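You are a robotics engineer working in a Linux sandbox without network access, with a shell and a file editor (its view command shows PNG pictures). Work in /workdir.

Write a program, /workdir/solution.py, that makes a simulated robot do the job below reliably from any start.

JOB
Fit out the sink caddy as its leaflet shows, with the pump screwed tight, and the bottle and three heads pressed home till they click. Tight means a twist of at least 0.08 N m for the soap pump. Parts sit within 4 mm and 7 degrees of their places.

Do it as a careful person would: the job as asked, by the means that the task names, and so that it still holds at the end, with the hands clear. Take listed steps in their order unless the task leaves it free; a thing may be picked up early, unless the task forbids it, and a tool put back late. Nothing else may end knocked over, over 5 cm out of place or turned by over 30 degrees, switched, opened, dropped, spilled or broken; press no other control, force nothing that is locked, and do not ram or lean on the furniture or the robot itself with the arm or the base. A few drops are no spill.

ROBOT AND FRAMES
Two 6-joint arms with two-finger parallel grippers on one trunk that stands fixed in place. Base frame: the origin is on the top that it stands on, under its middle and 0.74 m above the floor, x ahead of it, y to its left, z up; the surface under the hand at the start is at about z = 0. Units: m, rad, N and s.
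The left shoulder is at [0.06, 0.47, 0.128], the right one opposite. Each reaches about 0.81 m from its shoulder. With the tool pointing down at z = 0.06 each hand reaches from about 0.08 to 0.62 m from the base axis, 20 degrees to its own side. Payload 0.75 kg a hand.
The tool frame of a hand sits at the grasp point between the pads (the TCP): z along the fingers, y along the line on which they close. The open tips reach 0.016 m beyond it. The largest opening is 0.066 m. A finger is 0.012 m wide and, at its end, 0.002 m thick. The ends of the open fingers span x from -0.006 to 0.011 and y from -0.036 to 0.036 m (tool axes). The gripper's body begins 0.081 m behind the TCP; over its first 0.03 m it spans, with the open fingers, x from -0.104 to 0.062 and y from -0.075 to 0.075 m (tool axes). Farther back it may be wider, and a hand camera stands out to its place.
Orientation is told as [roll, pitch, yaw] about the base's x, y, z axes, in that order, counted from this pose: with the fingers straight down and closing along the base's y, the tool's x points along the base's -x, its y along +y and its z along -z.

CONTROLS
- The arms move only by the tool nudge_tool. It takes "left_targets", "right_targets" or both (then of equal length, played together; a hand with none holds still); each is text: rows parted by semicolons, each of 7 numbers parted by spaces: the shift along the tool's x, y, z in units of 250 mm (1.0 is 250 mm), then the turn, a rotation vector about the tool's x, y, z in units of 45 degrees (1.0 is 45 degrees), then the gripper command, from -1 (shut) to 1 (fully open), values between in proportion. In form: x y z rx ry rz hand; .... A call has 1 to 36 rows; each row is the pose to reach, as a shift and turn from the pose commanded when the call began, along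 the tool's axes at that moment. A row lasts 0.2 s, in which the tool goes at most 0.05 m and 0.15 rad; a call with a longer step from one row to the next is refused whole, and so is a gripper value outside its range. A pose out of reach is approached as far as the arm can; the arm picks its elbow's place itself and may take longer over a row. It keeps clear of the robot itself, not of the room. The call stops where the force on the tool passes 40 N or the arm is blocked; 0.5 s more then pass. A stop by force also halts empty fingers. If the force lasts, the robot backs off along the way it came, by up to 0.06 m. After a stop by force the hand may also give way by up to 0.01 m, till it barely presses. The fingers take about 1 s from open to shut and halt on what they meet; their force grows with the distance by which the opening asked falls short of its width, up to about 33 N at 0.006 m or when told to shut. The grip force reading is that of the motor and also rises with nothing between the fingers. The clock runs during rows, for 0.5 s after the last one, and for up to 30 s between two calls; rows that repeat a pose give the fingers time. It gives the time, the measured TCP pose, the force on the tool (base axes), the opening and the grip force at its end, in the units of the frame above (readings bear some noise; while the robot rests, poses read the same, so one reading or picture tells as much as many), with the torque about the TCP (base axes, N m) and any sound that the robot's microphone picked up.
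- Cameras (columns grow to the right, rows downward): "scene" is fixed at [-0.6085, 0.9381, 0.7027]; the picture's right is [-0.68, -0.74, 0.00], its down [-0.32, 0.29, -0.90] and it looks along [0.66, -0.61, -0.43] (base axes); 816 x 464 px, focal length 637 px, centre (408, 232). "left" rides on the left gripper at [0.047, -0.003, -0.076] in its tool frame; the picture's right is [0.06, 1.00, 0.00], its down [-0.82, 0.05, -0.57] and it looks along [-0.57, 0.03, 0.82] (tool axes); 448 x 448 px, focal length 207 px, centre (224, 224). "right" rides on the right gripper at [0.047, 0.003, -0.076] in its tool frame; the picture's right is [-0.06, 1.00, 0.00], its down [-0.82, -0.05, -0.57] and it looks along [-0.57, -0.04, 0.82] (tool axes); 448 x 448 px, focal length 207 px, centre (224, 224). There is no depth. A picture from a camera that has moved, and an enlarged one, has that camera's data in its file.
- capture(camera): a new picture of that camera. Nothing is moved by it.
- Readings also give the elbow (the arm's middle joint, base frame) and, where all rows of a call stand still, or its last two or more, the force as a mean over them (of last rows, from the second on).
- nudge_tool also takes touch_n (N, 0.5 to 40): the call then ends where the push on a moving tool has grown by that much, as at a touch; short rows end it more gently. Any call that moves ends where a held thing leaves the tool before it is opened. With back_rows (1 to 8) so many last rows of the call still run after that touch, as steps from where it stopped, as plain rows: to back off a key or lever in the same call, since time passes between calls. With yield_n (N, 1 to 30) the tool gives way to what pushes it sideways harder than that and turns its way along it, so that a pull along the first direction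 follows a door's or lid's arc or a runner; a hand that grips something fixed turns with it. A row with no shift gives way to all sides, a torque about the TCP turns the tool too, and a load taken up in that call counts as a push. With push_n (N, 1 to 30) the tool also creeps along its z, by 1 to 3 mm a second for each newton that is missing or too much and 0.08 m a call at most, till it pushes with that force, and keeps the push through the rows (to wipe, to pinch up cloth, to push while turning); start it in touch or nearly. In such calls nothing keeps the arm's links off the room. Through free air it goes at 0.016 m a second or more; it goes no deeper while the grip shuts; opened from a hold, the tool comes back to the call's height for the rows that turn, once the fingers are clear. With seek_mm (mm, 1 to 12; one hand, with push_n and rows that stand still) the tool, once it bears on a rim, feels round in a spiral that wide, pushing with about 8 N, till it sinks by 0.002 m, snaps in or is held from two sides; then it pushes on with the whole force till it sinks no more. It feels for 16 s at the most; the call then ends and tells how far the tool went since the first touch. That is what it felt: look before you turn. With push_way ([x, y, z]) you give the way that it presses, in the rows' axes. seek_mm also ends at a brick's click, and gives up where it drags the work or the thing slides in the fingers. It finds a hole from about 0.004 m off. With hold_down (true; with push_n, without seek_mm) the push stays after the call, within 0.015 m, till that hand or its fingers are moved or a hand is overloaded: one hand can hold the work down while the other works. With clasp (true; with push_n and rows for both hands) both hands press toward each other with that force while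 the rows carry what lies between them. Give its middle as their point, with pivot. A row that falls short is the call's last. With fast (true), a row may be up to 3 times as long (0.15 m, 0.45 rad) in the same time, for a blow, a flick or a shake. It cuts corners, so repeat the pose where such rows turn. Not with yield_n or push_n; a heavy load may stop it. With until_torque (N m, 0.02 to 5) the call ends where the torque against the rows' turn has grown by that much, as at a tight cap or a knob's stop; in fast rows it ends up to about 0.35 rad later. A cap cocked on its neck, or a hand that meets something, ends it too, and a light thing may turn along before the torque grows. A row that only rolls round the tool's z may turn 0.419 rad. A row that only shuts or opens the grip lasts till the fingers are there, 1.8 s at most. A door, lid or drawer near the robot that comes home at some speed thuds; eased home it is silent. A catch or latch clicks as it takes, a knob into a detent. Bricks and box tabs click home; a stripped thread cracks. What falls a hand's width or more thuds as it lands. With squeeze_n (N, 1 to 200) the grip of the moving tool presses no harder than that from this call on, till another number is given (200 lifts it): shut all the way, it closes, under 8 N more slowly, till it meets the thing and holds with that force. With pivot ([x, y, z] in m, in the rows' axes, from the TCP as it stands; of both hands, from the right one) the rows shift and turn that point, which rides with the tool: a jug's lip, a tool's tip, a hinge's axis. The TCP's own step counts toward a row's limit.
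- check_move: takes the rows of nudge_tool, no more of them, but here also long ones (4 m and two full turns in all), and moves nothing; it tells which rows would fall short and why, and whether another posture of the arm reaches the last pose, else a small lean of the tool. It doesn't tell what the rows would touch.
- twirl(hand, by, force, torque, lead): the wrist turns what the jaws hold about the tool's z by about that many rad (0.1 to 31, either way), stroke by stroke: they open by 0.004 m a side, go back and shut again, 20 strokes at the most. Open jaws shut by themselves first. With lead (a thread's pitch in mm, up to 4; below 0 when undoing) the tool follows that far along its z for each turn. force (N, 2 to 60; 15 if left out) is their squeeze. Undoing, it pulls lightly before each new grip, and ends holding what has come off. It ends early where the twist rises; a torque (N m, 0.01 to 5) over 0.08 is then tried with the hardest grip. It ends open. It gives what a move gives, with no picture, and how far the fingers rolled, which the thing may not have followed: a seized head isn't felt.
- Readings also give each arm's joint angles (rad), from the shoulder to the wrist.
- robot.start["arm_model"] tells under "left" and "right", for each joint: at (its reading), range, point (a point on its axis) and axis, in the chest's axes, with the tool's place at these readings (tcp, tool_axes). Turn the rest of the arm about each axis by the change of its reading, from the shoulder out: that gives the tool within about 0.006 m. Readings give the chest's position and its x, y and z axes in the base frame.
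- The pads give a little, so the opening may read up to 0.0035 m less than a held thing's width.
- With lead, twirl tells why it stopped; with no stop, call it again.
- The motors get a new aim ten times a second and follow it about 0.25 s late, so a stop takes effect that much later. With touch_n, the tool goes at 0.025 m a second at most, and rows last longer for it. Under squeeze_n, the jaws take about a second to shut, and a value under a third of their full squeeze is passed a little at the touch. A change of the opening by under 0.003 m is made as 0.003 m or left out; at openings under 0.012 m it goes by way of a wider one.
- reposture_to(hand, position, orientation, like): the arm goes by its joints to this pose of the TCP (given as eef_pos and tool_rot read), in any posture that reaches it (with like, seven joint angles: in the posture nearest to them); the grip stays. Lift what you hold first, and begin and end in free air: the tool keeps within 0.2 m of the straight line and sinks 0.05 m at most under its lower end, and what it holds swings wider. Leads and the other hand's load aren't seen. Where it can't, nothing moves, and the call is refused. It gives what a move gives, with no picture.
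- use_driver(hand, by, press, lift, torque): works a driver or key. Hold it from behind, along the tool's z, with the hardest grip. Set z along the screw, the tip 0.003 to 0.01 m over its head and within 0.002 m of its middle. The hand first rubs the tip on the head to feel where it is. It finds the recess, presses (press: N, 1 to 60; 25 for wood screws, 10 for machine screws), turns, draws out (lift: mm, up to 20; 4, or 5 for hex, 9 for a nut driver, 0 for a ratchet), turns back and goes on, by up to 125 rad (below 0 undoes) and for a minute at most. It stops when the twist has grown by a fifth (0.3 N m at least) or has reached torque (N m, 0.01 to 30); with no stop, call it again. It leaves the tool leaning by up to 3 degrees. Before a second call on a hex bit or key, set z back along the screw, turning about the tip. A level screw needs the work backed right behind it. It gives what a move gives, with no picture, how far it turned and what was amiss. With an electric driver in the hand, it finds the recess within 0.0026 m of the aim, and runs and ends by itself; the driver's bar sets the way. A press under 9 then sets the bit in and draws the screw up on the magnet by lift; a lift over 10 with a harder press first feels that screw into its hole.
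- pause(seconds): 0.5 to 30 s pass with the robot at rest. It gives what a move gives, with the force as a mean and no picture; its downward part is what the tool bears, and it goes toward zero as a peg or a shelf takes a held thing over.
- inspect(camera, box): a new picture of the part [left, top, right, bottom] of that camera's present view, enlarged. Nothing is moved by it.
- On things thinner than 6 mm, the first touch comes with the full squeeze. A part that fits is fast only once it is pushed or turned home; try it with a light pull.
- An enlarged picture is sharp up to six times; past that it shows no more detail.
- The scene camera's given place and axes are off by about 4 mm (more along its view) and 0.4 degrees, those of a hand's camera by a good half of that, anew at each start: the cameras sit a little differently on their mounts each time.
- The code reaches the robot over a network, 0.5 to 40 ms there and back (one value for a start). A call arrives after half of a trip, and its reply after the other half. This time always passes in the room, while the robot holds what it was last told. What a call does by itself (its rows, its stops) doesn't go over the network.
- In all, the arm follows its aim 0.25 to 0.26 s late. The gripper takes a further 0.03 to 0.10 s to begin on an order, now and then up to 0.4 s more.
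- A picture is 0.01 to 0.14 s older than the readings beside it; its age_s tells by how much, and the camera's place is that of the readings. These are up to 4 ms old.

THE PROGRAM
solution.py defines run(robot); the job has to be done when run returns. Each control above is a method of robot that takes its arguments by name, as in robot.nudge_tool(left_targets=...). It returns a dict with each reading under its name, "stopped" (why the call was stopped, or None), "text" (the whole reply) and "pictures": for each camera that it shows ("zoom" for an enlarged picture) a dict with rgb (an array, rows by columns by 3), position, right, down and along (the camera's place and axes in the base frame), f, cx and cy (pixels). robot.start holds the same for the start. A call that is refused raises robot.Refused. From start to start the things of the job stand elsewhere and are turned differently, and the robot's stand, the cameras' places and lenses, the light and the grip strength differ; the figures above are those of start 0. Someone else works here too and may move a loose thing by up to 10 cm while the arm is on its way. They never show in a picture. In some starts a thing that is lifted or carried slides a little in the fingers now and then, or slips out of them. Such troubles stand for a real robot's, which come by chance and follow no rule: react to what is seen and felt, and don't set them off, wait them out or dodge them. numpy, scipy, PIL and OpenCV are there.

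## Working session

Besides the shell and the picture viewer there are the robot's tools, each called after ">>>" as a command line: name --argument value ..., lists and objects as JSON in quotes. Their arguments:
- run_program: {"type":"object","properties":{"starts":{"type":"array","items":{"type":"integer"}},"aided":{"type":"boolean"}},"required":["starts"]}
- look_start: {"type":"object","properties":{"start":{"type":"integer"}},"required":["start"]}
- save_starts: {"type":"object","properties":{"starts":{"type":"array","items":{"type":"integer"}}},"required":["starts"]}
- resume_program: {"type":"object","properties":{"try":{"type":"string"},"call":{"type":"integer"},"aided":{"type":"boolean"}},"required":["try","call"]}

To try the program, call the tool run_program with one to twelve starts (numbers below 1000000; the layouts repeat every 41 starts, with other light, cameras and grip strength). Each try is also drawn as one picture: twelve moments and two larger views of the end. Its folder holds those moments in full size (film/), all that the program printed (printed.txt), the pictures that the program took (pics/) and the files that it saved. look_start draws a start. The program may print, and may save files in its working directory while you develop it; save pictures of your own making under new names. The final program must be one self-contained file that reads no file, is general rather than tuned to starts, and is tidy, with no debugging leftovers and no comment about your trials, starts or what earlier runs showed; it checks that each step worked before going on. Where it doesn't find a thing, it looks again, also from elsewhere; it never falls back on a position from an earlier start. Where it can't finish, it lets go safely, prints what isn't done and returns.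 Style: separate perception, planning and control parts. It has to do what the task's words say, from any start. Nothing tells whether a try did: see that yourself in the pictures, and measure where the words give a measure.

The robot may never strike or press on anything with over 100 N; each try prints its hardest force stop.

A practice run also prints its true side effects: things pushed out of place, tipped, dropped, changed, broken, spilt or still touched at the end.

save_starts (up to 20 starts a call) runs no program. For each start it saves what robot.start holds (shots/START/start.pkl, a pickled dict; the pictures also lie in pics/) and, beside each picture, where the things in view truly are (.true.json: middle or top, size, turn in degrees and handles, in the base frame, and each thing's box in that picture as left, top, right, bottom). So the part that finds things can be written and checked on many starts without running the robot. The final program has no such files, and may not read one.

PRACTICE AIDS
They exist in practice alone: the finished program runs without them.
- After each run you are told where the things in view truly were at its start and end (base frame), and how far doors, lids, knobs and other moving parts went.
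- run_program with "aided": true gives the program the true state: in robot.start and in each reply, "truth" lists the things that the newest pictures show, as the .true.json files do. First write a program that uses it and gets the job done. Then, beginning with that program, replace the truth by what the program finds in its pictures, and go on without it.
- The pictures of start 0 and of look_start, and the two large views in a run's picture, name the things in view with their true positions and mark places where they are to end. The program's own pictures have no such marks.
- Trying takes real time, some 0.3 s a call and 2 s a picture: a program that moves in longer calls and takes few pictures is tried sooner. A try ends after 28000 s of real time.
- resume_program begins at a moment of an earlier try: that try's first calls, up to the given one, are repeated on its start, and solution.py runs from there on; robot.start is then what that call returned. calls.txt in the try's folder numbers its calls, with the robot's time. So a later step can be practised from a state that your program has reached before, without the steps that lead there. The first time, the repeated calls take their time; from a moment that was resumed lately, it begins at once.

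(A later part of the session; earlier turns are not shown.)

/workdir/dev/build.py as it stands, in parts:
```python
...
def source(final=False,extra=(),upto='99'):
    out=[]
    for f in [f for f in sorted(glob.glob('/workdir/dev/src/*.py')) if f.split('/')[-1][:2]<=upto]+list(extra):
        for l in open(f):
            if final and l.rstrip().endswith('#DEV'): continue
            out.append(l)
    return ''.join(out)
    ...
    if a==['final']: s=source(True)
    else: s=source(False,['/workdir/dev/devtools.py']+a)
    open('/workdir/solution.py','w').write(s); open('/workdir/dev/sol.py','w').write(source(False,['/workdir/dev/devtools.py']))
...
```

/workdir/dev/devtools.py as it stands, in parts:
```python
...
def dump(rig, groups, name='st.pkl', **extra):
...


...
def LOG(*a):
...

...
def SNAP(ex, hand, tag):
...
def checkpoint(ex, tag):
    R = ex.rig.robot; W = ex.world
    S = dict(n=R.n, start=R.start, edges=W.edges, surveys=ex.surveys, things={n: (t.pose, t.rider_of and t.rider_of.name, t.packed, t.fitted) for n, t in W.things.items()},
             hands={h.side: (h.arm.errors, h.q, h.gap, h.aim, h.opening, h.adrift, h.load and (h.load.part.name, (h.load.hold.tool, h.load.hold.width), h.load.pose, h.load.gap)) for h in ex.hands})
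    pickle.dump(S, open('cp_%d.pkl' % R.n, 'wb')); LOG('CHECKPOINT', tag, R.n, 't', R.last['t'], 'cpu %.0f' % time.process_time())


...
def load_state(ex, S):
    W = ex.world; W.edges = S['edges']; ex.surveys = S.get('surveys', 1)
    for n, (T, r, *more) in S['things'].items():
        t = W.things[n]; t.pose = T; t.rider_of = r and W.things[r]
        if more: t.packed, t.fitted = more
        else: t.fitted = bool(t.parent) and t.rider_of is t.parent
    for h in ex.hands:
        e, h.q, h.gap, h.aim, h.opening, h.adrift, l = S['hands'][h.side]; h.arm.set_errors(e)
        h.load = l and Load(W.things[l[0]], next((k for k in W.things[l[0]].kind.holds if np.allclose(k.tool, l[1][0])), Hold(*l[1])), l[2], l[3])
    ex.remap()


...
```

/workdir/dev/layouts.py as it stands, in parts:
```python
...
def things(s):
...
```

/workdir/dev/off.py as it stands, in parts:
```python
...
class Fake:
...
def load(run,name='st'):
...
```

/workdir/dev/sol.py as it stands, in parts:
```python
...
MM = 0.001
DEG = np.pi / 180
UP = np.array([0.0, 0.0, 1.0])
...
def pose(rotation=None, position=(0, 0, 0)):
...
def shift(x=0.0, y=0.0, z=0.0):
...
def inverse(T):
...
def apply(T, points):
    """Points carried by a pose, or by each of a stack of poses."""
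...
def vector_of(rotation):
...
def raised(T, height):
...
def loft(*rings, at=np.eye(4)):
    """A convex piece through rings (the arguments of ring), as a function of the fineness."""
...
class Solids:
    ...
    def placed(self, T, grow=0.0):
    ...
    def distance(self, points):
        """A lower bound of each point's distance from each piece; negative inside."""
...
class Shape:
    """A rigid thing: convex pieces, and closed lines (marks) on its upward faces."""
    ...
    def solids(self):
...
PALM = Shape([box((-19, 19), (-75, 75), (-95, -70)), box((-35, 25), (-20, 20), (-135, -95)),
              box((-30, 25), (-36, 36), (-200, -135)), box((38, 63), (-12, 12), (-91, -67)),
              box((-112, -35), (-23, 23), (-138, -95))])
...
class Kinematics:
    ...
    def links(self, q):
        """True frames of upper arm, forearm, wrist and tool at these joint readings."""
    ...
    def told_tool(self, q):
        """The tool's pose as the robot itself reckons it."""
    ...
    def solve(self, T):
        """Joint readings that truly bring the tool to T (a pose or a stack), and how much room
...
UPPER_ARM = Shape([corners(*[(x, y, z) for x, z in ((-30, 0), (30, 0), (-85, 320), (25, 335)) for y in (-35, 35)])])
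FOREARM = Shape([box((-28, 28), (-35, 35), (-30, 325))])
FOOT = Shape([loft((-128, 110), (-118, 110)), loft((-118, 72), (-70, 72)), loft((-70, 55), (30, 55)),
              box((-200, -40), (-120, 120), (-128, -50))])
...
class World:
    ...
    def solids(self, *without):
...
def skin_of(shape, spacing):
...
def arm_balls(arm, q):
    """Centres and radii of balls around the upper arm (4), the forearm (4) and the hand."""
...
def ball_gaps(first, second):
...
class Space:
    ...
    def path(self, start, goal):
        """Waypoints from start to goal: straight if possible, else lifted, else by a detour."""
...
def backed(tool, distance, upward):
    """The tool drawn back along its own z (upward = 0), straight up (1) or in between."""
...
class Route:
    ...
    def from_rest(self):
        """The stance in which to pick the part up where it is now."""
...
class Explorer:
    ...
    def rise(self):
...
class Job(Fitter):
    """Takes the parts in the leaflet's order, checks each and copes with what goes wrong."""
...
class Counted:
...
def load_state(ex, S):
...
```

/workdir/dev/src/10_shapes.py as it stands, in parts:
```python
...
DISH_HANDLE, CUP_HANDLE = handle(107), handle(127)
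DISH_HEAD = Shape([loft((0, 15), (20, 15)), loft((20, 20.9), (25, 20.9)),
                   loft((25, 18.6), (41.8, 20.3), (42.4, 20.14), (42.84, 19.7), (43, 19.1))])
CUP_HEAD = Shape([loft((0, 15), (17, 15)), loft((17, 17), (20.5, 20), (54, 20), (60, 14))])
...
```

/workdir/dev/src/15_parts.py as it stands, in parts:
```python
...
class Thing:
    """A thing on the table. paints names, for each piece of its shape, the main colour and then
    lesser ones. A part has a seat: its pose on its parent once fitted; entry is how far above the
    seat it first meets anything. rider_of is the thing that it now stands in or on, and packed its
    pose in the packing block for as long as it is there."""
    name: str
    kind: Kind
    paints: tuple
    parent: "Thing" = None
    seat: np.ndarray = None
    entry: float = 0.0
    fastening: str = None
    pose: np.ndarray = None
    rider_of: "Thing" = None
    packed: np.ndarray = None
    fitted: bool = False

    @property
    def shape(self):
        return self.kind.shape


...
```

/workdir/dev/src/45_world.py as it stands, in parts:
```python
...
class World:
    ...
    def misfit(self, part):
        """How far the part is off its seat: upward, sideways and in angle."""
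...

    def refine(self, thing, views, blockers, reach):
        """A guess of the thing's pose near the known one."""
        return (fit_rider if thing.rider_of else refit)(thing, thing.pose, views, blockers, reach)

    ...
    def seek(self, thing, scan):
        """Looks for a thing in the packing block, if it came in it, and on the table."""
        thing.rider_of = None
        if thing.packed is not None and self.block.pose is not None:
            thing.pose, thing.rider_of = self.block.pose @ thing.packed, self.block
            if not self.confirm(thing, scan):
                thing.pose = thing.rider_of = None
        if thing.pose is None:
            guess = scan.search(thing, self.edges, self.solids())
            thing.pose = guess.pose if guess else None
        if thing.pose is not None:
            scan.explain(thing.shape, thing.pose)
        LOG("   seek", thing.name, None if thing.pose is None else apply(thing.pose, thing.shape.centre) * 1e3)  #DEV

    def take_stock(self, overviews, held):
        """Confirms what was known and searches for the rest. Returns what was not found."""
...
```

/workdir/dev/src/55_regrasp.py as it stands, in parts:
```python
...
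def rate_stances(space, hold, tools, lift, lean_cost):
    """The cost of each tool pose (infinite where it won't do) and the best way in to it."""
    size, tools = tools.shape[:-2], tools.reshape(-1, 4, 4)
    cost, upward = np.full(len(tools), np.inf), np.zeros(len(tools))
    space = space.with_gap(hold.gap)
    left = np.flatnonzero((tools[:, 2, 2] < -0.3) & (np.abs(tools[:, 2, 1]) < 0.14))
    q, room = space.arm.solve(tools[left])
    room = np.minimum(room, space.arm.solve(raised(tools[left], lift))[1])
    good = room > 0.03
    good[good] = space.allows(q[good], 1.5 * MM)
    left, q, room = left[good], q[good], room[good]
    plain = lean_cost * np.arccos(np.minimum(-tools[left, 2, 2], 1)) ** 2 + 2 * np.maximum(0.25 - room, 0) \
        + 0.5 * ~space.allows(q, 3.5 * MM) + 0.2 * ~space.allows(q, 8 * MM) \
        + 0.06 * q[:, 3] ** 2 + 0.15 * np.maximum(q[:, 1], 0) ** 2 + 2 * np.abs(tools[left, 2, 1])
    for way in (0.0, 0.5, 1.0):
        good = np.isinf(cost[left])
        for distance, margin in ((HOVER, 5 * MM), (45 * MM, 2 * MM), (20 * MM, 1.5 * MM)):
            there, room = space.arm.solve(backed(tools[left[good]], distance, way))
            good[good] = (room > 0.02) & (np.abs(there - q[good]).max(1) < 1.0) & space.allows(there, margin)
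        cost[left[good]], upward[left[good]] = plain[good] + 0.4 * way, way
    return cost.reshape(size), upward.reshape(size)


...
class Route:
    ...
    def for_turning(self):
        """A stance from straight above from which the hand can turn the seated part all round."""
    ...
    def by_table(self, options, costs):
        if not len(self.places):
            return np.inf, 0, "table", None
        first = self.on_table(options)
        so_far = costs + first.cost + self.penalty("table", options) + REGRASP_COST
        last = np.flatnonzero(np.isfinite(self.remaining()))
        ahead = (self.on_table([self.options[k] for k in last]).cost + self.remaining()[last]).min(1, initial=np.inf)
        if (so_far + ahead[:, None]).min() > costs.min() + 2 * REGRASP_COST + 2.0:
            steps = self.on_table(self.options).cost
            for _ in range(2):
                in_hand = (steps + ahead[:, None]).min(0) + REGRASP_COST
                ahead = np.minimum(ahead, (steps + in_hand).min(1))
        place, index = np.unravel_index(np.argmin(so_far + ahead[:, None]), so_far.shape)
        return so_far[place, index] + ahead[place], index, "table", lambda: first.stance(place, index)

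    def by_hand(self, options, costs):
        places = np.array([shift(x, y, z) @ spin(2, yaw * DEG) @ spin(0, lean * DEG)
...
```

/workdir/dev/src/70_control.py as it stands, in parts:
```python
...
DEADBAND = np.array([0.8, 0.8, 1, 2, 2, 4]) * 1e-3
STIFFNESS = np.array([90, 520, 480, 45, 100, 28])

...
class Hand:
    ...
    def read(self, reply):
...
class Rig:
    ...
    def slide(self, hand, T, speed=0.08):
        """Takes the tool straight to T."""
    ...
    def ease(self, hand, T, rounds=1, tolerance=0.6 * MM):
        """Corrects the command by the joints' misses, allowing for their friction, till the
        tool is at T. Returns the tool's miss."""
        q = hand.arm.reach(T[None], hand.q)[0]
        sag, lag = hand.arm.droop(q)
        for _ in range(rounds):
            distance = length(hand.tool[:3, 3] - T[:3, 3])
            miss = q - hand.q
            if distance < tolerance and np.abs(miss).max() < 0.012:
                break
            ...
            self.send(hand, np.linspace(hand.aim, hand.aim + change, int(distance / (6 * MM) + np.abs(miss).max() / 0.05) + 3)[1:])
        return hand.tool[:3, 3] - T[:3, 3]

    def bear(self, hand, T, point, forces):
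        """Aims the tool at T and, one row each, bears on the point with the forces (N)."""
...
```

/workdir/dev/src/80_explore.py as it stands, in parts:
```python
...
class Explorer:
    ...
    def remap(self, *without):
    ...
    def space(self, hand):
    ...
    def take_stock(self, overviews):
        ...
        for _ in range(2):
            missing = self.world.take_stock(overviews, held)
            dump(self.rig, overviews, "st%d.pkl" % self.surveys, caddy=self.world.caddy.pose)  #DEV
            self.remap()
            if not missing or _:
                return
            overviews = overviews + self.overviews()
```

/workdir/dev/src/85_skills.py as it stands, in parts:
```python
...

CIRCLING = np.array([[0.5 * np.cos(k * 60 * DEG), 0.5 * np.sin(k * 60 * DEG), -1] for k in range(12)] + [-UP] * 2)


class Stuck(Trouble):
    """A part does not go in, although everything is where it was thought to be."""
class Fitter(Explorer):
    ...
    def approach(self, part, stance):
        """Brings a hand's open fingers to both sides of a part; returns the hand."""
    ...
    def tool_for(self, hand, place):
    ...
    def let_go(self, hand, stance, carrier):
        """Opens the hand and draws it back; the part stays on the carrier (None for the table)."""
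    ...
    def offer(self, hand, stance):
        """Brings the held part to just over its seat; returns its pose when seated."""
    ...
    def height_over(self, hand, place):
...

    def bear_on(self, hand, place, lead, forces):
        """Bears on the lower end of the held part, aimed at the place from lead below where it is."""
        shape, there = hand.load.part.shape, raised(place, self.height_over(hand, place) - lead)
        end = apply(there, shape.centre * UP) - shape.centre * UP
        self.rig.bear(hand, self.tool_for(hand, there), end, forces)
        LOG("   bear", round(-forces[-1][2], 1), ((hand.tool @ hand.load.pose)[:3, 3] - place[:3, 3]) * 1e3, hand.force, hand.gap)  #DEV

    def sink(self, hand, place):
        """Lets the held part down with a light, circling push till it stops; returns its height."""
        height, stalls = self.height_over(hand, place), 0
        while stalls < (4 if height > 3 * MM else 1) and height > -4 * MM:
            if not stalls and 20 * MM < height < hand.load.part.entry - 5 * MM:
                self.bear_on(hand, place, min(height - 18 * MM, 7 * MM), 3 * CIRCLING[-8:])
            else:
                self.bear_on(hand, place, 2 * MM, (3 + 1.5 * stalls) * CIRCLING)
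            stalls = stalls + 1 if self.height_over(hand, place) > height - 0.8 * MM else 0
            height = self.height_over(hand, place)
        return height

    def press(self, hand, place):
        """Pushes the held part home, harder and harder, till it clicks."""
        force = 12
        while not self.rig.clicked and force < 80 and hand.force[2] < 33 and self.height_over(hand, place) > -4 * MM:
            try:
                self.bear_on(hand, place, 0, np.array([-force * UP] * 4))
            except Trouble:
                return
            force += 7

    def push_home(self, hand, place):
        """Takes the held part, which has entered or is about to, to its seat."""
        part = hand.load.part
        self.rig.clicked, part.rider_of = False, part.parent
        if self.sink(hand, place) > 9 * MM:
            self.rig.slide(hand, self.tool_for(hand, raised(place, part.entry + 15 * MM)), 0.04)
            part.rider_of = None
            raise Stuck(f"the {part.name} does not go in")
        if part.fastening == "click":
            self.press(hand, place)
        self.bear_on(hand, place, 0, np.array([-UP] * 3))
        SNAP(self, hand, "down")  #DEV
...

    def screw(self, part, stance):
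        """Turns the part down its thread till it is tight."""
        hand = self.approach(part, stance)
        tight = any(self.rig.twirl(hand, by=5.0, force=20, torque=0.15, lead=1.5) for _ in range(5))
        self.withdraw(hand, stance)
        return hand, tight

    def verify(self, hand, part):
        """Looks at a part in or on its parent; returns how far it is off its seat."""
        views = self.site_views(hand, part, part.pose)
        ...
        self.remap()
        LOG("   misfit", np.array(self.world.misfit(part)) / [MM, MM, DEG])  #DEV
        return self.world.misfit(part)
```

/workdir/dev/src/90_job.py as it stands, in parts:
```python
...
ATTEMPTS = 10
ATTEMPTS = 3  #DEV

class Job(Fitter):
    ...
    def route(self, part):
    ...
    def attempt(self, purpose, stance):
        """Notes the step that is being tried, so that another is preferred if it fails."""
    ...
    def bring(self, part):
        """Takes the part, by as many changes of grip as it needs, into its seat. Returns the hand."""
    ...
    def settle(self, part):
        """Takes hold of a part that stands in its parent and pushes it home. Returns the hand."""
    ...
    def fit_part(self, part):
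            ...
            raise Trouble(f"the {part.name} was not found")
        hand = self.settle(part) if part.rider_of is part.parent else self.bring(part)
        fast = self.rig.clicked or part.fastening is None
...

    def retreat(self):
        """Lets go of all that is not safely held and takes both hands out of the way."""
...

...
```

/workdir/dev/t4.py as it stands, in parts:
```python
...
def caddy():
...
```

View /workdir/start0/pics/000_scene.png

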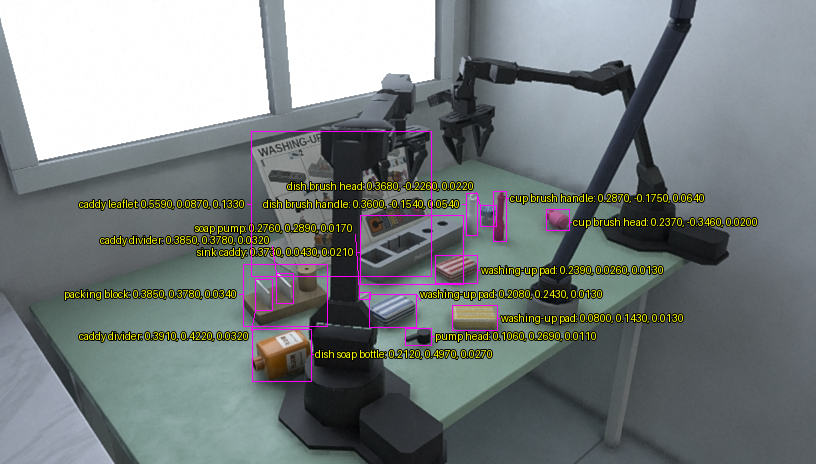

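```bash
cd /workdir && python3 - <<'E'
import re
def sub(f,a,b,n=1):
    p='dev/src/'+f; s=open(p).read(); assert s.count(a)>=1,(f,a); s=s.replace(a,b) if n==0 else s.replace(a,b,n); open(p,'w').write(s)
sub('10_shapes.py','''DISH_HEAD = Shape([loft((0, 15), (20, 15)), loft((20, 20.9), (25, 20.9)),
                   loft((25, 18.6), (41.8, 20.3), (42.4, 20.14), (42.84, 19.7), (43, 19.1))])''','''DISH_HEAD = Shape([loft((0, 15.1), (20.6, 15.1)), loft((20.6, 20.7), (25.6, 20.7)),
                   loft((25.6, 18.6), (42.1, 20.8), (42.7, 20.64), (43.14, 20.2), (43.3, 19.6))])''')
sub('70_control.py','STIFFNESS = np.array([90, 520, 480, 45, 100, 28])','STIFFNESS = np.array([50, 285, 265, 25, 55, 15])')
sub('55_regrasp.py','+ 0.06 * q[:, 3] ** 2 + 0.15 * np.maximum(q[:, 1], 0) ** 2 + 2 * np.abs(tools[left, 2, 1])','''+ 0.06 * q[:, 3] ** 2 + 0.15 * np.maximum(q[:, 1], 0) ** 2 + 2 * np.abs(tools[left, 2, 1]) \\
        + 1.2 * np.maximum(0.75 - q[:, 2] + space.arm.crook, 0)''')
sub('15_parts.py','''    pose in the packing block for as long as it is there."""''','''    pose in the packing block for as long as it is there. fast: it has clicked or is screwed tight."""''')
sub('15_parts.py','    fitted: bool = False','    fast: bool = False\n    fitted: bool = False')
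s=open('dev/src/85_skills.py').read()
s=s.replace('''CIRCLING = np.array([[0.5 * np.cos(k * 60 * DEG), 0.5 * np.sin(k * 60 * DEG), -1] for k in range(12)] + [-UP] * 2)
''','''def circling(force, turns):
    """Forces for successive rows: steadily downward, with a small part that goes round."""
    angle = np.arange(6 * turns) * 60 * DEG
    sway = min(0.4 * force, 2.0) * np.c_[np.cos(angle), np.sin(angle), 0 * angle]
    return np.vstack([sway, np.zeros((2, 3))]) - force * UP
''')
a=s.index('    def bear_on('); b=s.index('    def screw(')
s=s[:a]+'''    def bear_on(self, hand, place, lead, forces):
        """Bears on the lower end of the held part, aimed at the place from lead below where it is.
        Once the part has entered, the aim gives way to where the parent guides it."""
        part, height = hand.load.part, self.height_over(hand, place)
        there = raised(place, height - lead)
        if height < part.entry - 4 * MM:
            there = shift(*(hand.tool @ hand.load.pose - place)[:2, 3] / 2) @ there
        end = apply(there, part.shape.centre * UP) - part.shape.centre * UP
        self.rig.bear(hand, self.tool_for(hand, there), end, forces)
        LOG("   bear", round(-forces[-1][2], 1), ((hand.tool @ hand.load.pose)[:3, 3] - place[:3, 3]) * 1e3, hand.force, hand.gap)  #DEV

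    def sink(self, hand, place):
        """Lets the held part down with a light, circling push till it stops; returns its height."""
        part, height, force, stalls = hand.load.part, self.height_over(hand, place), 2.0, 0
        while stalls < (3 if height > (7 if part.fastening else 2) * MM else 1) and height > -4 * MM and force < 13:
            sliding = force == 2 and 20 * MM < height < part.entry - 5 * MM
            lead = np.clip(height - 18 * MM, 2 * MM, 7 * MM) if sliding else 1.5 * MM
            self.bear_on(hand, place, lead, circling(force, 1 if sliding else 2))
            sunk, height = height - self.height_over(hand, place), self.height_over(hand, place)
            if sunk > 0.8 * MM:
                force, stalls = max(force - sunk / (2 * MM), 2.0), 0
            else:
                force, stalls = force + 1.5, stalls + (hand.force[2] > 3)
        return height

    def press(self, hand, place):
        """Pushes the held part home, harder and harder, till it clicks."""
        force = 10
        with suppress(Trouble):
            while not self.rig.clicked and force < 50 and hand.force[2] < 35 and self.height_over(hand, place) > -4 * MM:
                self.bear_on(hand, place, 0, np.array([-force * UP] * 4))
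                force += 4
        hand.load.part.fast = self.rig.clicked

    def push_home(self, hand, place):
        """Takes the held part, which has entered or is about to, to its seat."""
        part = hand.load.part
        self.rig.clicked, part.rider_of = part.fast, part.parent
        if self.sink(hand, place) > 9 * MM and not self.rig.clicked:
            self.rig.slide(hand, self.tool_for(hand, raised(place, part.entry + 15 * MM)), 0.04)
            part.rider_of = None
            raise Stuck(f"the {part.name} does not go in")
        if part.fastening == "click":
            self.press(hand, place)
        self.bear_on(hand, place, 0, np.array([-0.5 * UP] * 3))
        SNAP(self, hand, "down")  #DEV

    def insert(self, hand, stance):
        part = hand.load.part
        place = self.offer(hand, stance)
        for height, rounds in ((8 * MM, 1), (4 * MM, 5), (0, 1), (-3 * MM, 1)):
            self.rig.ease(hand, self.tool_for(hand, raised(place, part.entry + height)), rounds)
            LOG("   at", round(height * 1e3, 1), ((hand.tool @ hand.load.pose)[:3, 3] - place[:3, 3]) * 1e3, hand.force)  #DEV
        self.push_home(hand, place)
        self.let_go(hand, stance, part.parent)

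'''+s[b:]
s=s.replace('''        """Turns the part down its thread till it is tight."""
        hand = self.approach(part, stance)
        tight = any(''','''        """Turns the part down its thread till it is tight. Returns the hand."""
        hand = self.approach(part, stance)
        part.fast = any(''').replace("        return hand, tight\n","        return hand\n")
s=s.replace('''"""Looks at a part in or on its parent; returns how far it is off its seat."""''','''"""Finds out how a part stands in or on its parent."""''').replace("  #DEV\n        return self.world.misfit(part)\n","  #DEV\n")
open('dev/src/85_skills.py','w').write(s)
s=open('dev/src/90_job.py').read()
a=s.index('        hand = self.settle(part) if'); b=s.index('    def retreat(')
s=s[:a]+'''        if part.rider_of is not part.parent:
            self.verify(self.bring(part), part)
        elif not self.world.sits_right(part):
            self.verify(self.settle(part), part)
        checkpoint(self, "released")  #DEV
        if part.fastening == "screw" and not part.fast and self.world.misfit(part)[0] < 9 * MM:
            self.verify(self.screw(part, self.attempt("turn", self.route(part).for_turning())), part)
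        part.fitted = self.world.sits_right(part)

'''+s[b:]
s=s.replace("ATTEMPTS = 3  #DEV","ATTEMPTS = 4  #DEV")
open('dev/src/90_job.py','w').write(s)
sub('45_world.py','''    def refine(''','''    def sits_right(self, part):
        """Whether the part is on its seat. What has clicked cannot be far off, however it looks."""
        height, aside, angle = self.misfit(part)
        slack = 1.0 if not part.fastening else 2.0 if part.fastening == "click" else 1.5
        return (part.fast or not part.fastening) and abs(height) < 2 * MM * slack \\
            and aside < 3.2 * MM * slack and angle < 5.5 * DEG * slack

    def refine(''')
sub('45_world.py','''        thing.rider_of = None
        if thing.packed''','''        thing.rider_of, thing.fast = None, False
        if thing.packed''')
sub('80_explore.py','''        for _ in range(2):
            missing = self.world.take_stock(overviews, held)
            dump(self.rig, overviews, "st%d.pkl" % self.surveys, caddy=self.world.caddy.pose)  #DEV
            self.remap()
            if not missing or _:
                return
            overviews = overviews + self.overviews()''','''        missing = self.world.take_stock(overviews, held)
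        dump(self.rig, overviews, "st%d.pkl" % self.surveys, caddy=self.world.caddy.pose)  #DEV
        self.remap()
        if missing:
            self.world.take_stock(overviews + self.overviews(), held)
            self.remap()''')
s=open('dev/devtools.py').read()
s=s.replace("t.packed, t.fitted) for n, t in","t.packed, t.fitted, t.fast) for n, t in").replace("if more: t.packed, t.fitted = more","if more: t.packed, t.fitted, t.fast = (more + [False])[:3]")
open('dev/devtools.py','w').write(s)
E
python3 dev/build.py && cat dev/resume.txt
```

```text
2470 lines
runs/027_start0/cp_580.pkl
```

>>> resume_program --try "027_start0" --call 580

```text
start 0: the program ran to its end; ended at 1030 s after 119 calls; force stops 0; side effects: none; picture: runs/031_start0/film.png
truly, at the start (base frame, m): sink caddy middle [0.373, 0.043, 0.021], turned -85.0 degrees; caddy divider middle [0.391, 0.422, 0.032], turned -98.0 degrees; caddy divider middle [0.385, 0.378, 0.032], turned -98.0 degrees; washing-up pad middle [0.208, 0.243, 0.013], turned -88.0 degrees; washing-up pad middle [0.08, 0.143, 0.013], turned -88.0 degrees; washing-up pad middle [0.239, 0.026, 0.013], turned 166.0 degrees; dish brush handle middle [0.36, -0.154, 0.054], turned -66.0 degrees; cup brush handle middle [0.287, -0.175, 0.064], turned -64.0 degrees; dish soap bottle middle [0.212, 0.497, 0.027], turned 81.0 degrees; soap pump middle [0.276, 0.289, 0.017], turned -80.0 degrees; pump head middle [0.106, 0.269, 0.011], turned 79.0 degrees; dish brush head middle [0.368, -0.226, 0.022], turned -173.0 degrees; cup brush head middle [0.237, -0.346, 0.02], turned -19.0 degrees; caddy leaflet middle [0.559, 0.087, 0.133], turned -88.0 degrees; packing block middle [0.385, 0.378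, 0.034], turned -98.0 degrees
truly, at the end (base frame, m): sink caddy middle [0.369, 0.045, 0.021], turned -83.0 degrees; caddy divider middle [0.369, 0.049, 0.038], turned -83.0 degrees; caddy divider middle [0.365, 0.084, 0.038], turned -83.0 degrees; washing-up pad middle [0.208, 0.243, 0.013], turned -88.0 degrees; washing-up pad middle [0.08, 0.143, 0.013], turned -88.0 degrees; washing-up pad middle [0.239, 0.026, 0.013], turned 166.0 degrees; dish brush handle middle [0.377, -0.016, 0.064], turned -159.0 degrees; cup brush handle middle [0.383, -0.072, 0.074], turned -108.0 degrees; dish soap bottle middle [0.357, 0.156, 0.058], turned -173.0 degrees; soap pump middle [0.357, 0.156, 0.083], turned 172.0 degrees; pump head middle [0.358, 0.143, 0.133], turned -84.0 degrees; dish brush head middle [0.376, -0.016, 0.127], turned -168.0 degrees; cup brush head middle [0.237, -0.346, 0.02], turned -19.0 degrees; packing block middle [0.385, 0.379, 0.034], turned -98.0 degrees
Trying again: the fingers met something on their way in.
Trying again: nudge_tool was refused: row 4 steps farther than a row can; nothing moved.
Trying again: nudge_tool was refused: row 4 steps farther than a row can; nothing moved.
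Trying again: nudge_tool was refused: row 4 steps farther than a row can; nothing moved.
Giving up: the cup head could not be fitted.
Not done: cup head, blue pad, yellow pad, red pad.
```

```bash
cd /workdir && cut -c1-170 runs/031_start0/log.txt; tail -5 runs/031_start0/calls.txt | cut -c1-900
```

```text
CHECKPOINT dish head 580 t 896.9 cpu 0
   route dish head seat 0.12
   pick right lean 15 up 0.0 cost 0.02 [ 362.9  -230.35   29.8 ]
  [1] dish head sup 0.82 seen 282 moved [-0.5 -0.5  0. ] mm [ 0.  -0.   4.5] deg
  [2] dish head sup 0.86 seen 276 moved [-0.   0.1  0. ] mm [ 0.  -0.   0.5] deg
   eased in [ 0.23  0.77 -0.58] [ 1.7  1.4 -0.3]
   grasp gap 0.0403
  [3] dish head in the hand sup 0.81 seen 268 moved [-0.1  0.  -0.1] mm [ 0.2 -0.2 -0.1] deg
CHECKPOINT picked 595 t 918.5 cpu 1
   route dish head seat 0.1
   seat right lean 15 up 0.0 cost 0.1 [375.1  -22.67 135.23]
  [4] dish head in the hand sup 0.78 seen 274 moved [-0.1 -0.1  0.1] mm [-0.1  0.1 -0.1] deg
  [5] caddy sup 0.99 seen 1331 moved [-0.  -0.1 -0. ] mm [ 0.  0. -0.] deg
  [6] caddy sup 0.99 seen 1835 moved [-0.1 -0.1  0.1] mm [ 0.1 -0.1  0. ] deg
  [7] dish handle sup 0.89 seen 662 moved [-0.3 -0.2 -0.4] mm [-0.1 -0.   0.2] deg
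  [8] dish head sup 0.82 seen 756 moved [-0.2 -0.1  0.3] mm [-0.2  0.1 -0.6] deg
   at 8.0 [ 0.2  -0.1  21.65] [0.  0.6 0.6]
   at 4.0 [ 1.4  -1.6  14.56] [ 3.7  6.2 -0.1]
   at 0.0 [ 2.56 -1.21 14.14] [1.5 1.7 1.9]
   at -3.0 [0.1  0.4  8.69] [0.8 0.9 4.2]
   bear 2.0 [ 1.18 -0.7   7.09] [-0.1  0.   2.7] 0.0403
   bear 2.0 [ 1.33 -1.4   6.56] [-1.5 -2.5  1.1] 0.0403
   bear 3.5 [ 1.95 -1.75  5.23] [0.9 2.9 8.1] 0.0403
   bear 2.8 [ 0.77 -1.55  4.84] [1.  1.9 6. ] 0.0403
   bear 10.0 [-0.21 -1.86  4.47] [ 1.51  3.42 12.51] 0.0403
   bear 14.0 [-0.97 -1.87  4.54] [ 1.72  3.43 15.79] 0.0403
   bear 18.0 [-1.22 -2.12  4.34] [ 0.37  1.72 17.26] 0.0403
   bear 22.0 [-2.05 -2.9   3.99] [ 0.69  2.09 19.78] 0.0403
   call 619 nudge_tool None {'heard': 'snap'}
   bear 26.0 [-2.35 -3.87  0.35] [ 1.42  3.53 22.17] 0.0403
   bear 0.5 [-0.32 -1.33  0.26] [1.38 2.43 6.  ] 0.0403
  [9] snap down
  [10] caddy sup 0.97 seen 1497 moved [ 0.3 -0.2 -0. ] mm [ 0.  0. -0.] deg
  [11] caddy sup 0.97 seen 2000 moved [-0.1 -0.   0. ] mm [ 0.1 -0.1  0. ] deg
  [12] dish handle sup 0.98 seen 266 moved [-0.1  1.6  0.6] mm [-1.1  0.1 -0.1] deg
  [13] dish head sup 0.81 seen 1048 moved [-0.2  0.1 -0.2] mm [-0.3  0.1 -2. ] deg
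   misfit [-0.33  1.53  1.43]
CHECKPOINT released 629 t 959.5 cpu 2
CHECKPOINT cup head 629 t 959.5 cpu 2
   route cup head seat 0.68
   pick right lean 48 up 0.0 cost 0.24 [ 221.31 -344.29   22.03]
  [14] cup head sup 1.00 seen 346 moved [ 1.4 -0.1  0. ] mm [0. 0. 0.] deg
   call 633 nudge_tool None {'right hand out of reach, approached as far as the arm can': "row 4 (row 4: the arm would meet the robot's body; short by 0.003 m and 0.0 rad
  [15] cup head sup 0.97 seen 284 moved [-0.1  0.3  0. ] mm [0.  0.  0.2] deg
   call 636 nudge_tool None {'right hand out of reach, approached as far as the arm can': "row 1 (row 1: the arm would meet the robot's body; short by 0.004 m and 0.0 rad
   call 637 nudge_tool None {'right hand out of reach, approached as far as the arm can': "row 1 (row 1: the arm would meet the robot's body; short by 0.004 m and 0.0 rad
   call 638 nudge_tool None {'right hand out of reach, approached as far as the arm can': "row 1 (row 1: the arm would meet the robot's body; short by 0.004 m and 0.0 rad
   call 639 nudge_tool None {'right hand out of reach, approached as far as the arm can': "row 1 (row 1: the arm would meet the robot's body; short by 0.003 m and 0.017 r
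   call 640 nudge_tool None {'right hand out of reach, approached as far as the arm can': "row 1 (row 1: the arm would meet the robot's body; short by 0.005 m and 0.017 r
   call 641 nudge_tool None {'right hand out of reach, approached as far as the arm can': "row 1 (row 1: the arm would meet the robot's body; short by 0.005 m and 0.017 r
   eased in [-32.09   8.84  32.38] [0.  0.6 0.8]
TROUBLE 641 the fingers met something on their way in
   call 647 nudge_tool None {'right hand out of reach, approached as far as the arm can': 'row 34 (row 34: joint 5 at its end (1 is at the shoulder); short by 0.004 m and
   call 648 nudge_tool None {'right hand out of reach, approached as far as the arm can': 'row 1 (row 1: joint 5 at its end (1 is at the shoulder); short by 0.007 m and 0
   not reached: nudge_tool was refused: row 4 steps farther than a row can; nothing moved
   not reached: nudge_tool was refused: row 4 steps farther than a row can; nothing moved
   not reached: nudge_tool was refused: row 4 steps farther than a row can; nothing moved
   not reached: nudge_tool was refused: row 4 steps farther than a row can; nothing moved
   not reached: nudge_tool was refused: row 4 steps farther than a row can; nothing moved
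   not reached: nudge_tool was refused: row 4 steps farther than a row can; nothing moved
TROUBLE 681 nudge_tool was refused: row 4 steps farther than a row can; nothing moved
TROUBLE 687 nudge_tool was refused: row 4 steps farther than a row can; nothing moved
TROUBLE 693 nudge_tool was refused: row 4 steps farther than a row can; nothing moved
END 699 1029.7 cpu 3
685 1025.2 s nudge_tool
686 1025.9 s nudge_tool
687 1027.6 s nudge_tool
688 1029.0 s nudge_tool
689 1029.7 s nudge_tool
```

```bash
cd /workdir && python3 - <<'E'
import sys; sys.path.insert(0,'dev')
from off import *
S=pickle.load(open('runs/031_start0/cp_629.pkl','rb'))
job=Job(Counted(Fake(S['start']))); load_state(job,S)
part=job.world.things['cup head']; st=job.route(part).from_rest(); arm=job.rig.hands['right'].arm
print(st.tool.round(3), part.pose.round(3))
for d in (80,45,30,18,0):
    q=arm.solve(backed(st.tool,d*MM,0))[0]; c,r=arm_balls(arm,q); g=ball_gaps((c[:4],r[:4]),(c[8:],r[8:]))
    up,fo,wr,tool=arm.links(q)
    print(d,q,g.min()*1e3,np.unravel_index(g.argmin(),g.shape),'foot',FOOT.solids.placed(arm.base).distance(apply(tool,skin_of(PALM,.008))).min(0)*1e3,'upper',UPPER_ARM.solids.placed(up).distance(apply(tool,skin_of(PALM,.008))).min()*1e3,'fore',FOREARM.solids.placed(fo).distance(apply(tool,skin_of(PALM,.008))).min()*1e3)
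print(arm.limits)
E
grep -h "" runs/031_start0/log.txt | grep "call 6" | cut -c1-400 | head -12; ls runs/031_start0/see
```

```text
[[-0.63  0.33  0.7   0.22]
 [ 0.22  0.94 -0.24 -0.34]
 [-0.74  0.   -0.67  0.02]
 [ 0.    0.    0.    1.  ]] [[-0.   -0.33 -0.94  0.26]
 [ 0.   -0.94  0.33 -0.36]
 [-1.   -0.    0.    0.02]
 [ 0.    0.    0.    1.  ]]
80 [ 1.76 -0.19  2.62 -0.71  1.28  2.53] 13.390774875022764 (np.int64(0), np.int64(3)) foot [62.05 48.7  40.61 43.39] upper 49.48533297554525 fore -26.082595467294524
45 [ 1.64 -0.13  2.68 -0.83  1.14  2.57] 16.175356469029158 (np.int64(0), np.int64(3)) foot [49.03 25.57 41.34 46.94] upper 45.99982080278448 fore -25.375925889822405
30 [ 1.58 -0.09  2.71 -0.88  1.08  2.6 ] 20.306569739282335 (np.int64(0), np.int64(3)) foot [49.41 25.59 42.05 47.9 ] upper 47.08669091774615 fore -25.352328119261138
18 [ 1.53 -0.06  2.72 -0.94  1.03  2.63] 24.74419454538091 (np.int64(0), np.int64(3)) foot [49.98 25.8  42.61 45.53] upper 49.29312699307853 fore -25.333128113489924
0 [ 1.46 -0.01  2.74 -1.03  0.97  2.68] 33.062713735285136 (np.int64(0), np.int64(3)) foot [43.8  28.44 45.26 46.77] upper 54.97127408893826 fore -25.30603595709213
[[-3.05 -1.82  0.03 -3.05 -1.83 -3.05]
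 [ 3.05  1.22  3.11  3.05  2.2   3.05]]
   call 619 nudge_tool None {'heard': 'snap'}
   call 633 nudge_tool None {'right hand out of reach, approached as far as the arm can': "row 4 (row 4: the arm would meet the robot's body; short by 0.003 m and 0.0 rad)"}
   call 636 nudge_tool None {'right hand out of reach, approached as far as the arm can': "row 1 (row 1: the arm would meet the robot's body; short by 0.004 m and 0.0 rad)"}
   call 637 nudge_tool None {'right hand out of reach, approached as far as the arm can': "row 1 (row 1: the arm would meet the robot's body; short by 0.004 m and 0.0 rad)"}
   call 638 nudge_tool None {'right hand out of reach, approached as far as the arm can': "row 1 (row 1: the arm would meet the robot's body; short by 0.004 m and 0.0 rad)"}
   call 639 nudge_tool None {'right hand out of reach, approached as far as the arm can': "row 1 (row 1: the arm would meet the robot's body; short by 0.003 m and 0.017 rad)"}
   call 640 nudge_tool None {'right hand out of reach, approached as far as the arm can': "row 1 (row 1: the arm would meet the robot's body; short by 0.005 m and 0.017 rad)"}
   call 641 nudge_tool None {'right hand out of reach, approached as far as the arm can': "row 1 (row 1: the arm would meet the robot's body; short by 0.005 m and 0.017 rad)"}
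   call 647 nudge_tool None {'right hand out of reach, approached as far as the arm can': 'row 34 (row 34: joint 5 at its end (1 is at the shoulder); short by 0.004 m and 0.0 rad)'}
   call 648 nudge_tool None {'right hand out of reach, approached as far as the arm can': 'row 1 (row 1: joint 5 at its end (1 is at the shoulder); short by 0.007 m and 0.035 rad)'}
001.pkl
002.pkl
003.pkl
004.pkl
005.pkl
006.pkl
007.pkl
008.pkl
009.jpg
010.pkl
011.pkl
012.pkl
013.pkl
014.pkl
015.pkl
```

```bash
cd /workdir && cat > dev/x7.py <<'E'

def run(robot):
    job=Job(Counted(robot)); job.rise(); out=[]; rng=np.random.default_rng(int(robot.start['left_eef_pos'][0]*1e4))
    t0=time.time()
    for n in range(900):
        hand=job.hands[n%2]; arm=hand.arm
        while True:
            if n%3==2: q=np.array([rng.uniform(-2,2),rng.uniform(-0.65,0.9),rng.uniform(0.5,2.9),rng.uniform(-2.3,2.3),rng.uniform(0.25,2.15),rng.uniform(-3,3)])
            else: q=np.array([rng.uniform(-2,2),rng.uniform(-0.65,0.7),rng.uniform(2.3,3.0),rng.uniform(-2,2),rng.uniform(0.25,2.15),rng.uniform(-3,3)])
            T=arm.tool(q)
            if T[2,2]<-0.2 and 0.0<T[2,3]<0.4 and arm.solve(T)[1]>0 and abs(T[1,3])<0.7 and T[0,3]>-0.05: break
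        qs=hand.aim+(q-hand.aim)*(np.linspace(0,1,37)[1:,None]**0.6)
        steps=inverse(arm.told_tool(hand.aim))@arm.told_tool(qs)
        rows="; ".join(" ".join(f"{v:.5f}" for v in (*(T[:3,3]/.25),*(vector_of(T[:3,:3])/(45*DEG)),1)) for T in steps)
        try: r=robot.check_move(**{hand.side+'_targets':rows}); txt=r['text']
        except robot.Refused as e: txt='REFUSED '+str(e)
        out.append((hand.side,qs,txt))
        if n<6: print(txt[:500])
        if time.time()-t0>420: break
    pickle.dump((out,robot.start,{h.side:h.aim for h in job.hands}),open('probe.pkl','wb')); print(len(out))
E
python3 dev/build.py dev/x7.py
```

```text
2490 lines
```

>>> run_program --starts '[0]'

```text
start 0: the program ran to its end; ended at 45 s after 906 calls; force stops 0; side effects: none; picture: runs/032_start0/film.png
truly, at the start (base frame, m): sink caddy middle [0.373, 0.043, 0.021], turned -85.0 degrees; caddy divider middle [0.391, 0.422, 0.032], turned -98.0 degrees; caddy divider middle [0.385, 0.378, 0.032], turned -98.0 degrees; washing-up pad middle [0.208, 0.243, 0.013], turned -88.0 degrees; washing-up pad middle [0.08, 0.143, 0.013], turned -88.0 degrees; washing-up pad middle [0.239, 0.026, 0.013], turned 166.0 degrees; dish brush handle middle [0.36, -0.154, 0.054], turned -66.0 degrees; cup brush handle middle [0.287, -0.175, 0.064], turned -64.0 degrees; dish soap bottle middle [0.212, 0.497, 0.027], turned 81.0 degrees; soap pump middle [0.276, 0.289, 0.017], turned -80.0 degrees; pump head middle [0.106, 0.269, 0.011], turned 79.0 degrees; dish brush head middle [0.368, -0.226, 0.022], turned -173.0 degrees; cup brush head middle [0.237, -0.346, 0.02], turned -19.0 degrees; caddy leaflet middle [0.559, 0.087, 0.133], turned -88.0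 degrees; packing block middle [0.385, 0.378, 0.034], turned -98.0 degrees
truly, at the end (base frame, m): sink caddy middle [0.373, 0.043, 0.021], turned -85.0 degrees; caddy divider middle [0.391, 0.422, 0.032], turned -98.0 degrees; caddy divider middle [0.385, 0.378, 0.032], turned -98.0 degrees; washing-up pad middle [0.208, 0.243, 0.013], turned -88.0 degrees; washing-up pad middle [0.08, 0.143, 0.013], turned -88.0 degrees; washing-up pad middle [0.239, 0.026, 0.013], turned 166.0 degrees; dish brush handle middle [0.36, -0.154, 0.054], turned -66.0 degrees; cup brush handle middle [0.287, -0.175, 0.064], turned -64.0 degrees; dish soap bottle middle [0.212, 0.497, 0.027], turned 81.0 degrees; soap pump middle [0.276, 0.289, 0.017], turned -80.0 degrees; pump head middle [0.106, 0.269, 0.011], turned 79.0 degrees; dish brush head middle [0.368, -0.226, 0.022], turned -173.0 degrees; cup brush head middle [0.237, -0.346, 0.02], turned -19.0 degrees; packing block middle [0.385, 0.378, 0.034], turned -98.0 degrees
left hand would fall short: row 23, 24, 25, 26, 27, 28, 29, 30, 31, 32, 33, 34, 35, 36 (row 23: the arm would meet the robot's body; short by 0.004 m and 0.017 rad; no clear posture reaches the last pose from here)
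every row is in reach
every row is in reach
right hand would fall short: row 34, 35, 36 (row 34: joint 4 at its end (1 is at the shoulder); short by 0.004 m and 0.471 rad; another posture of the arm reaches the last pose)
every row is in reach
every row is in reach
900
```

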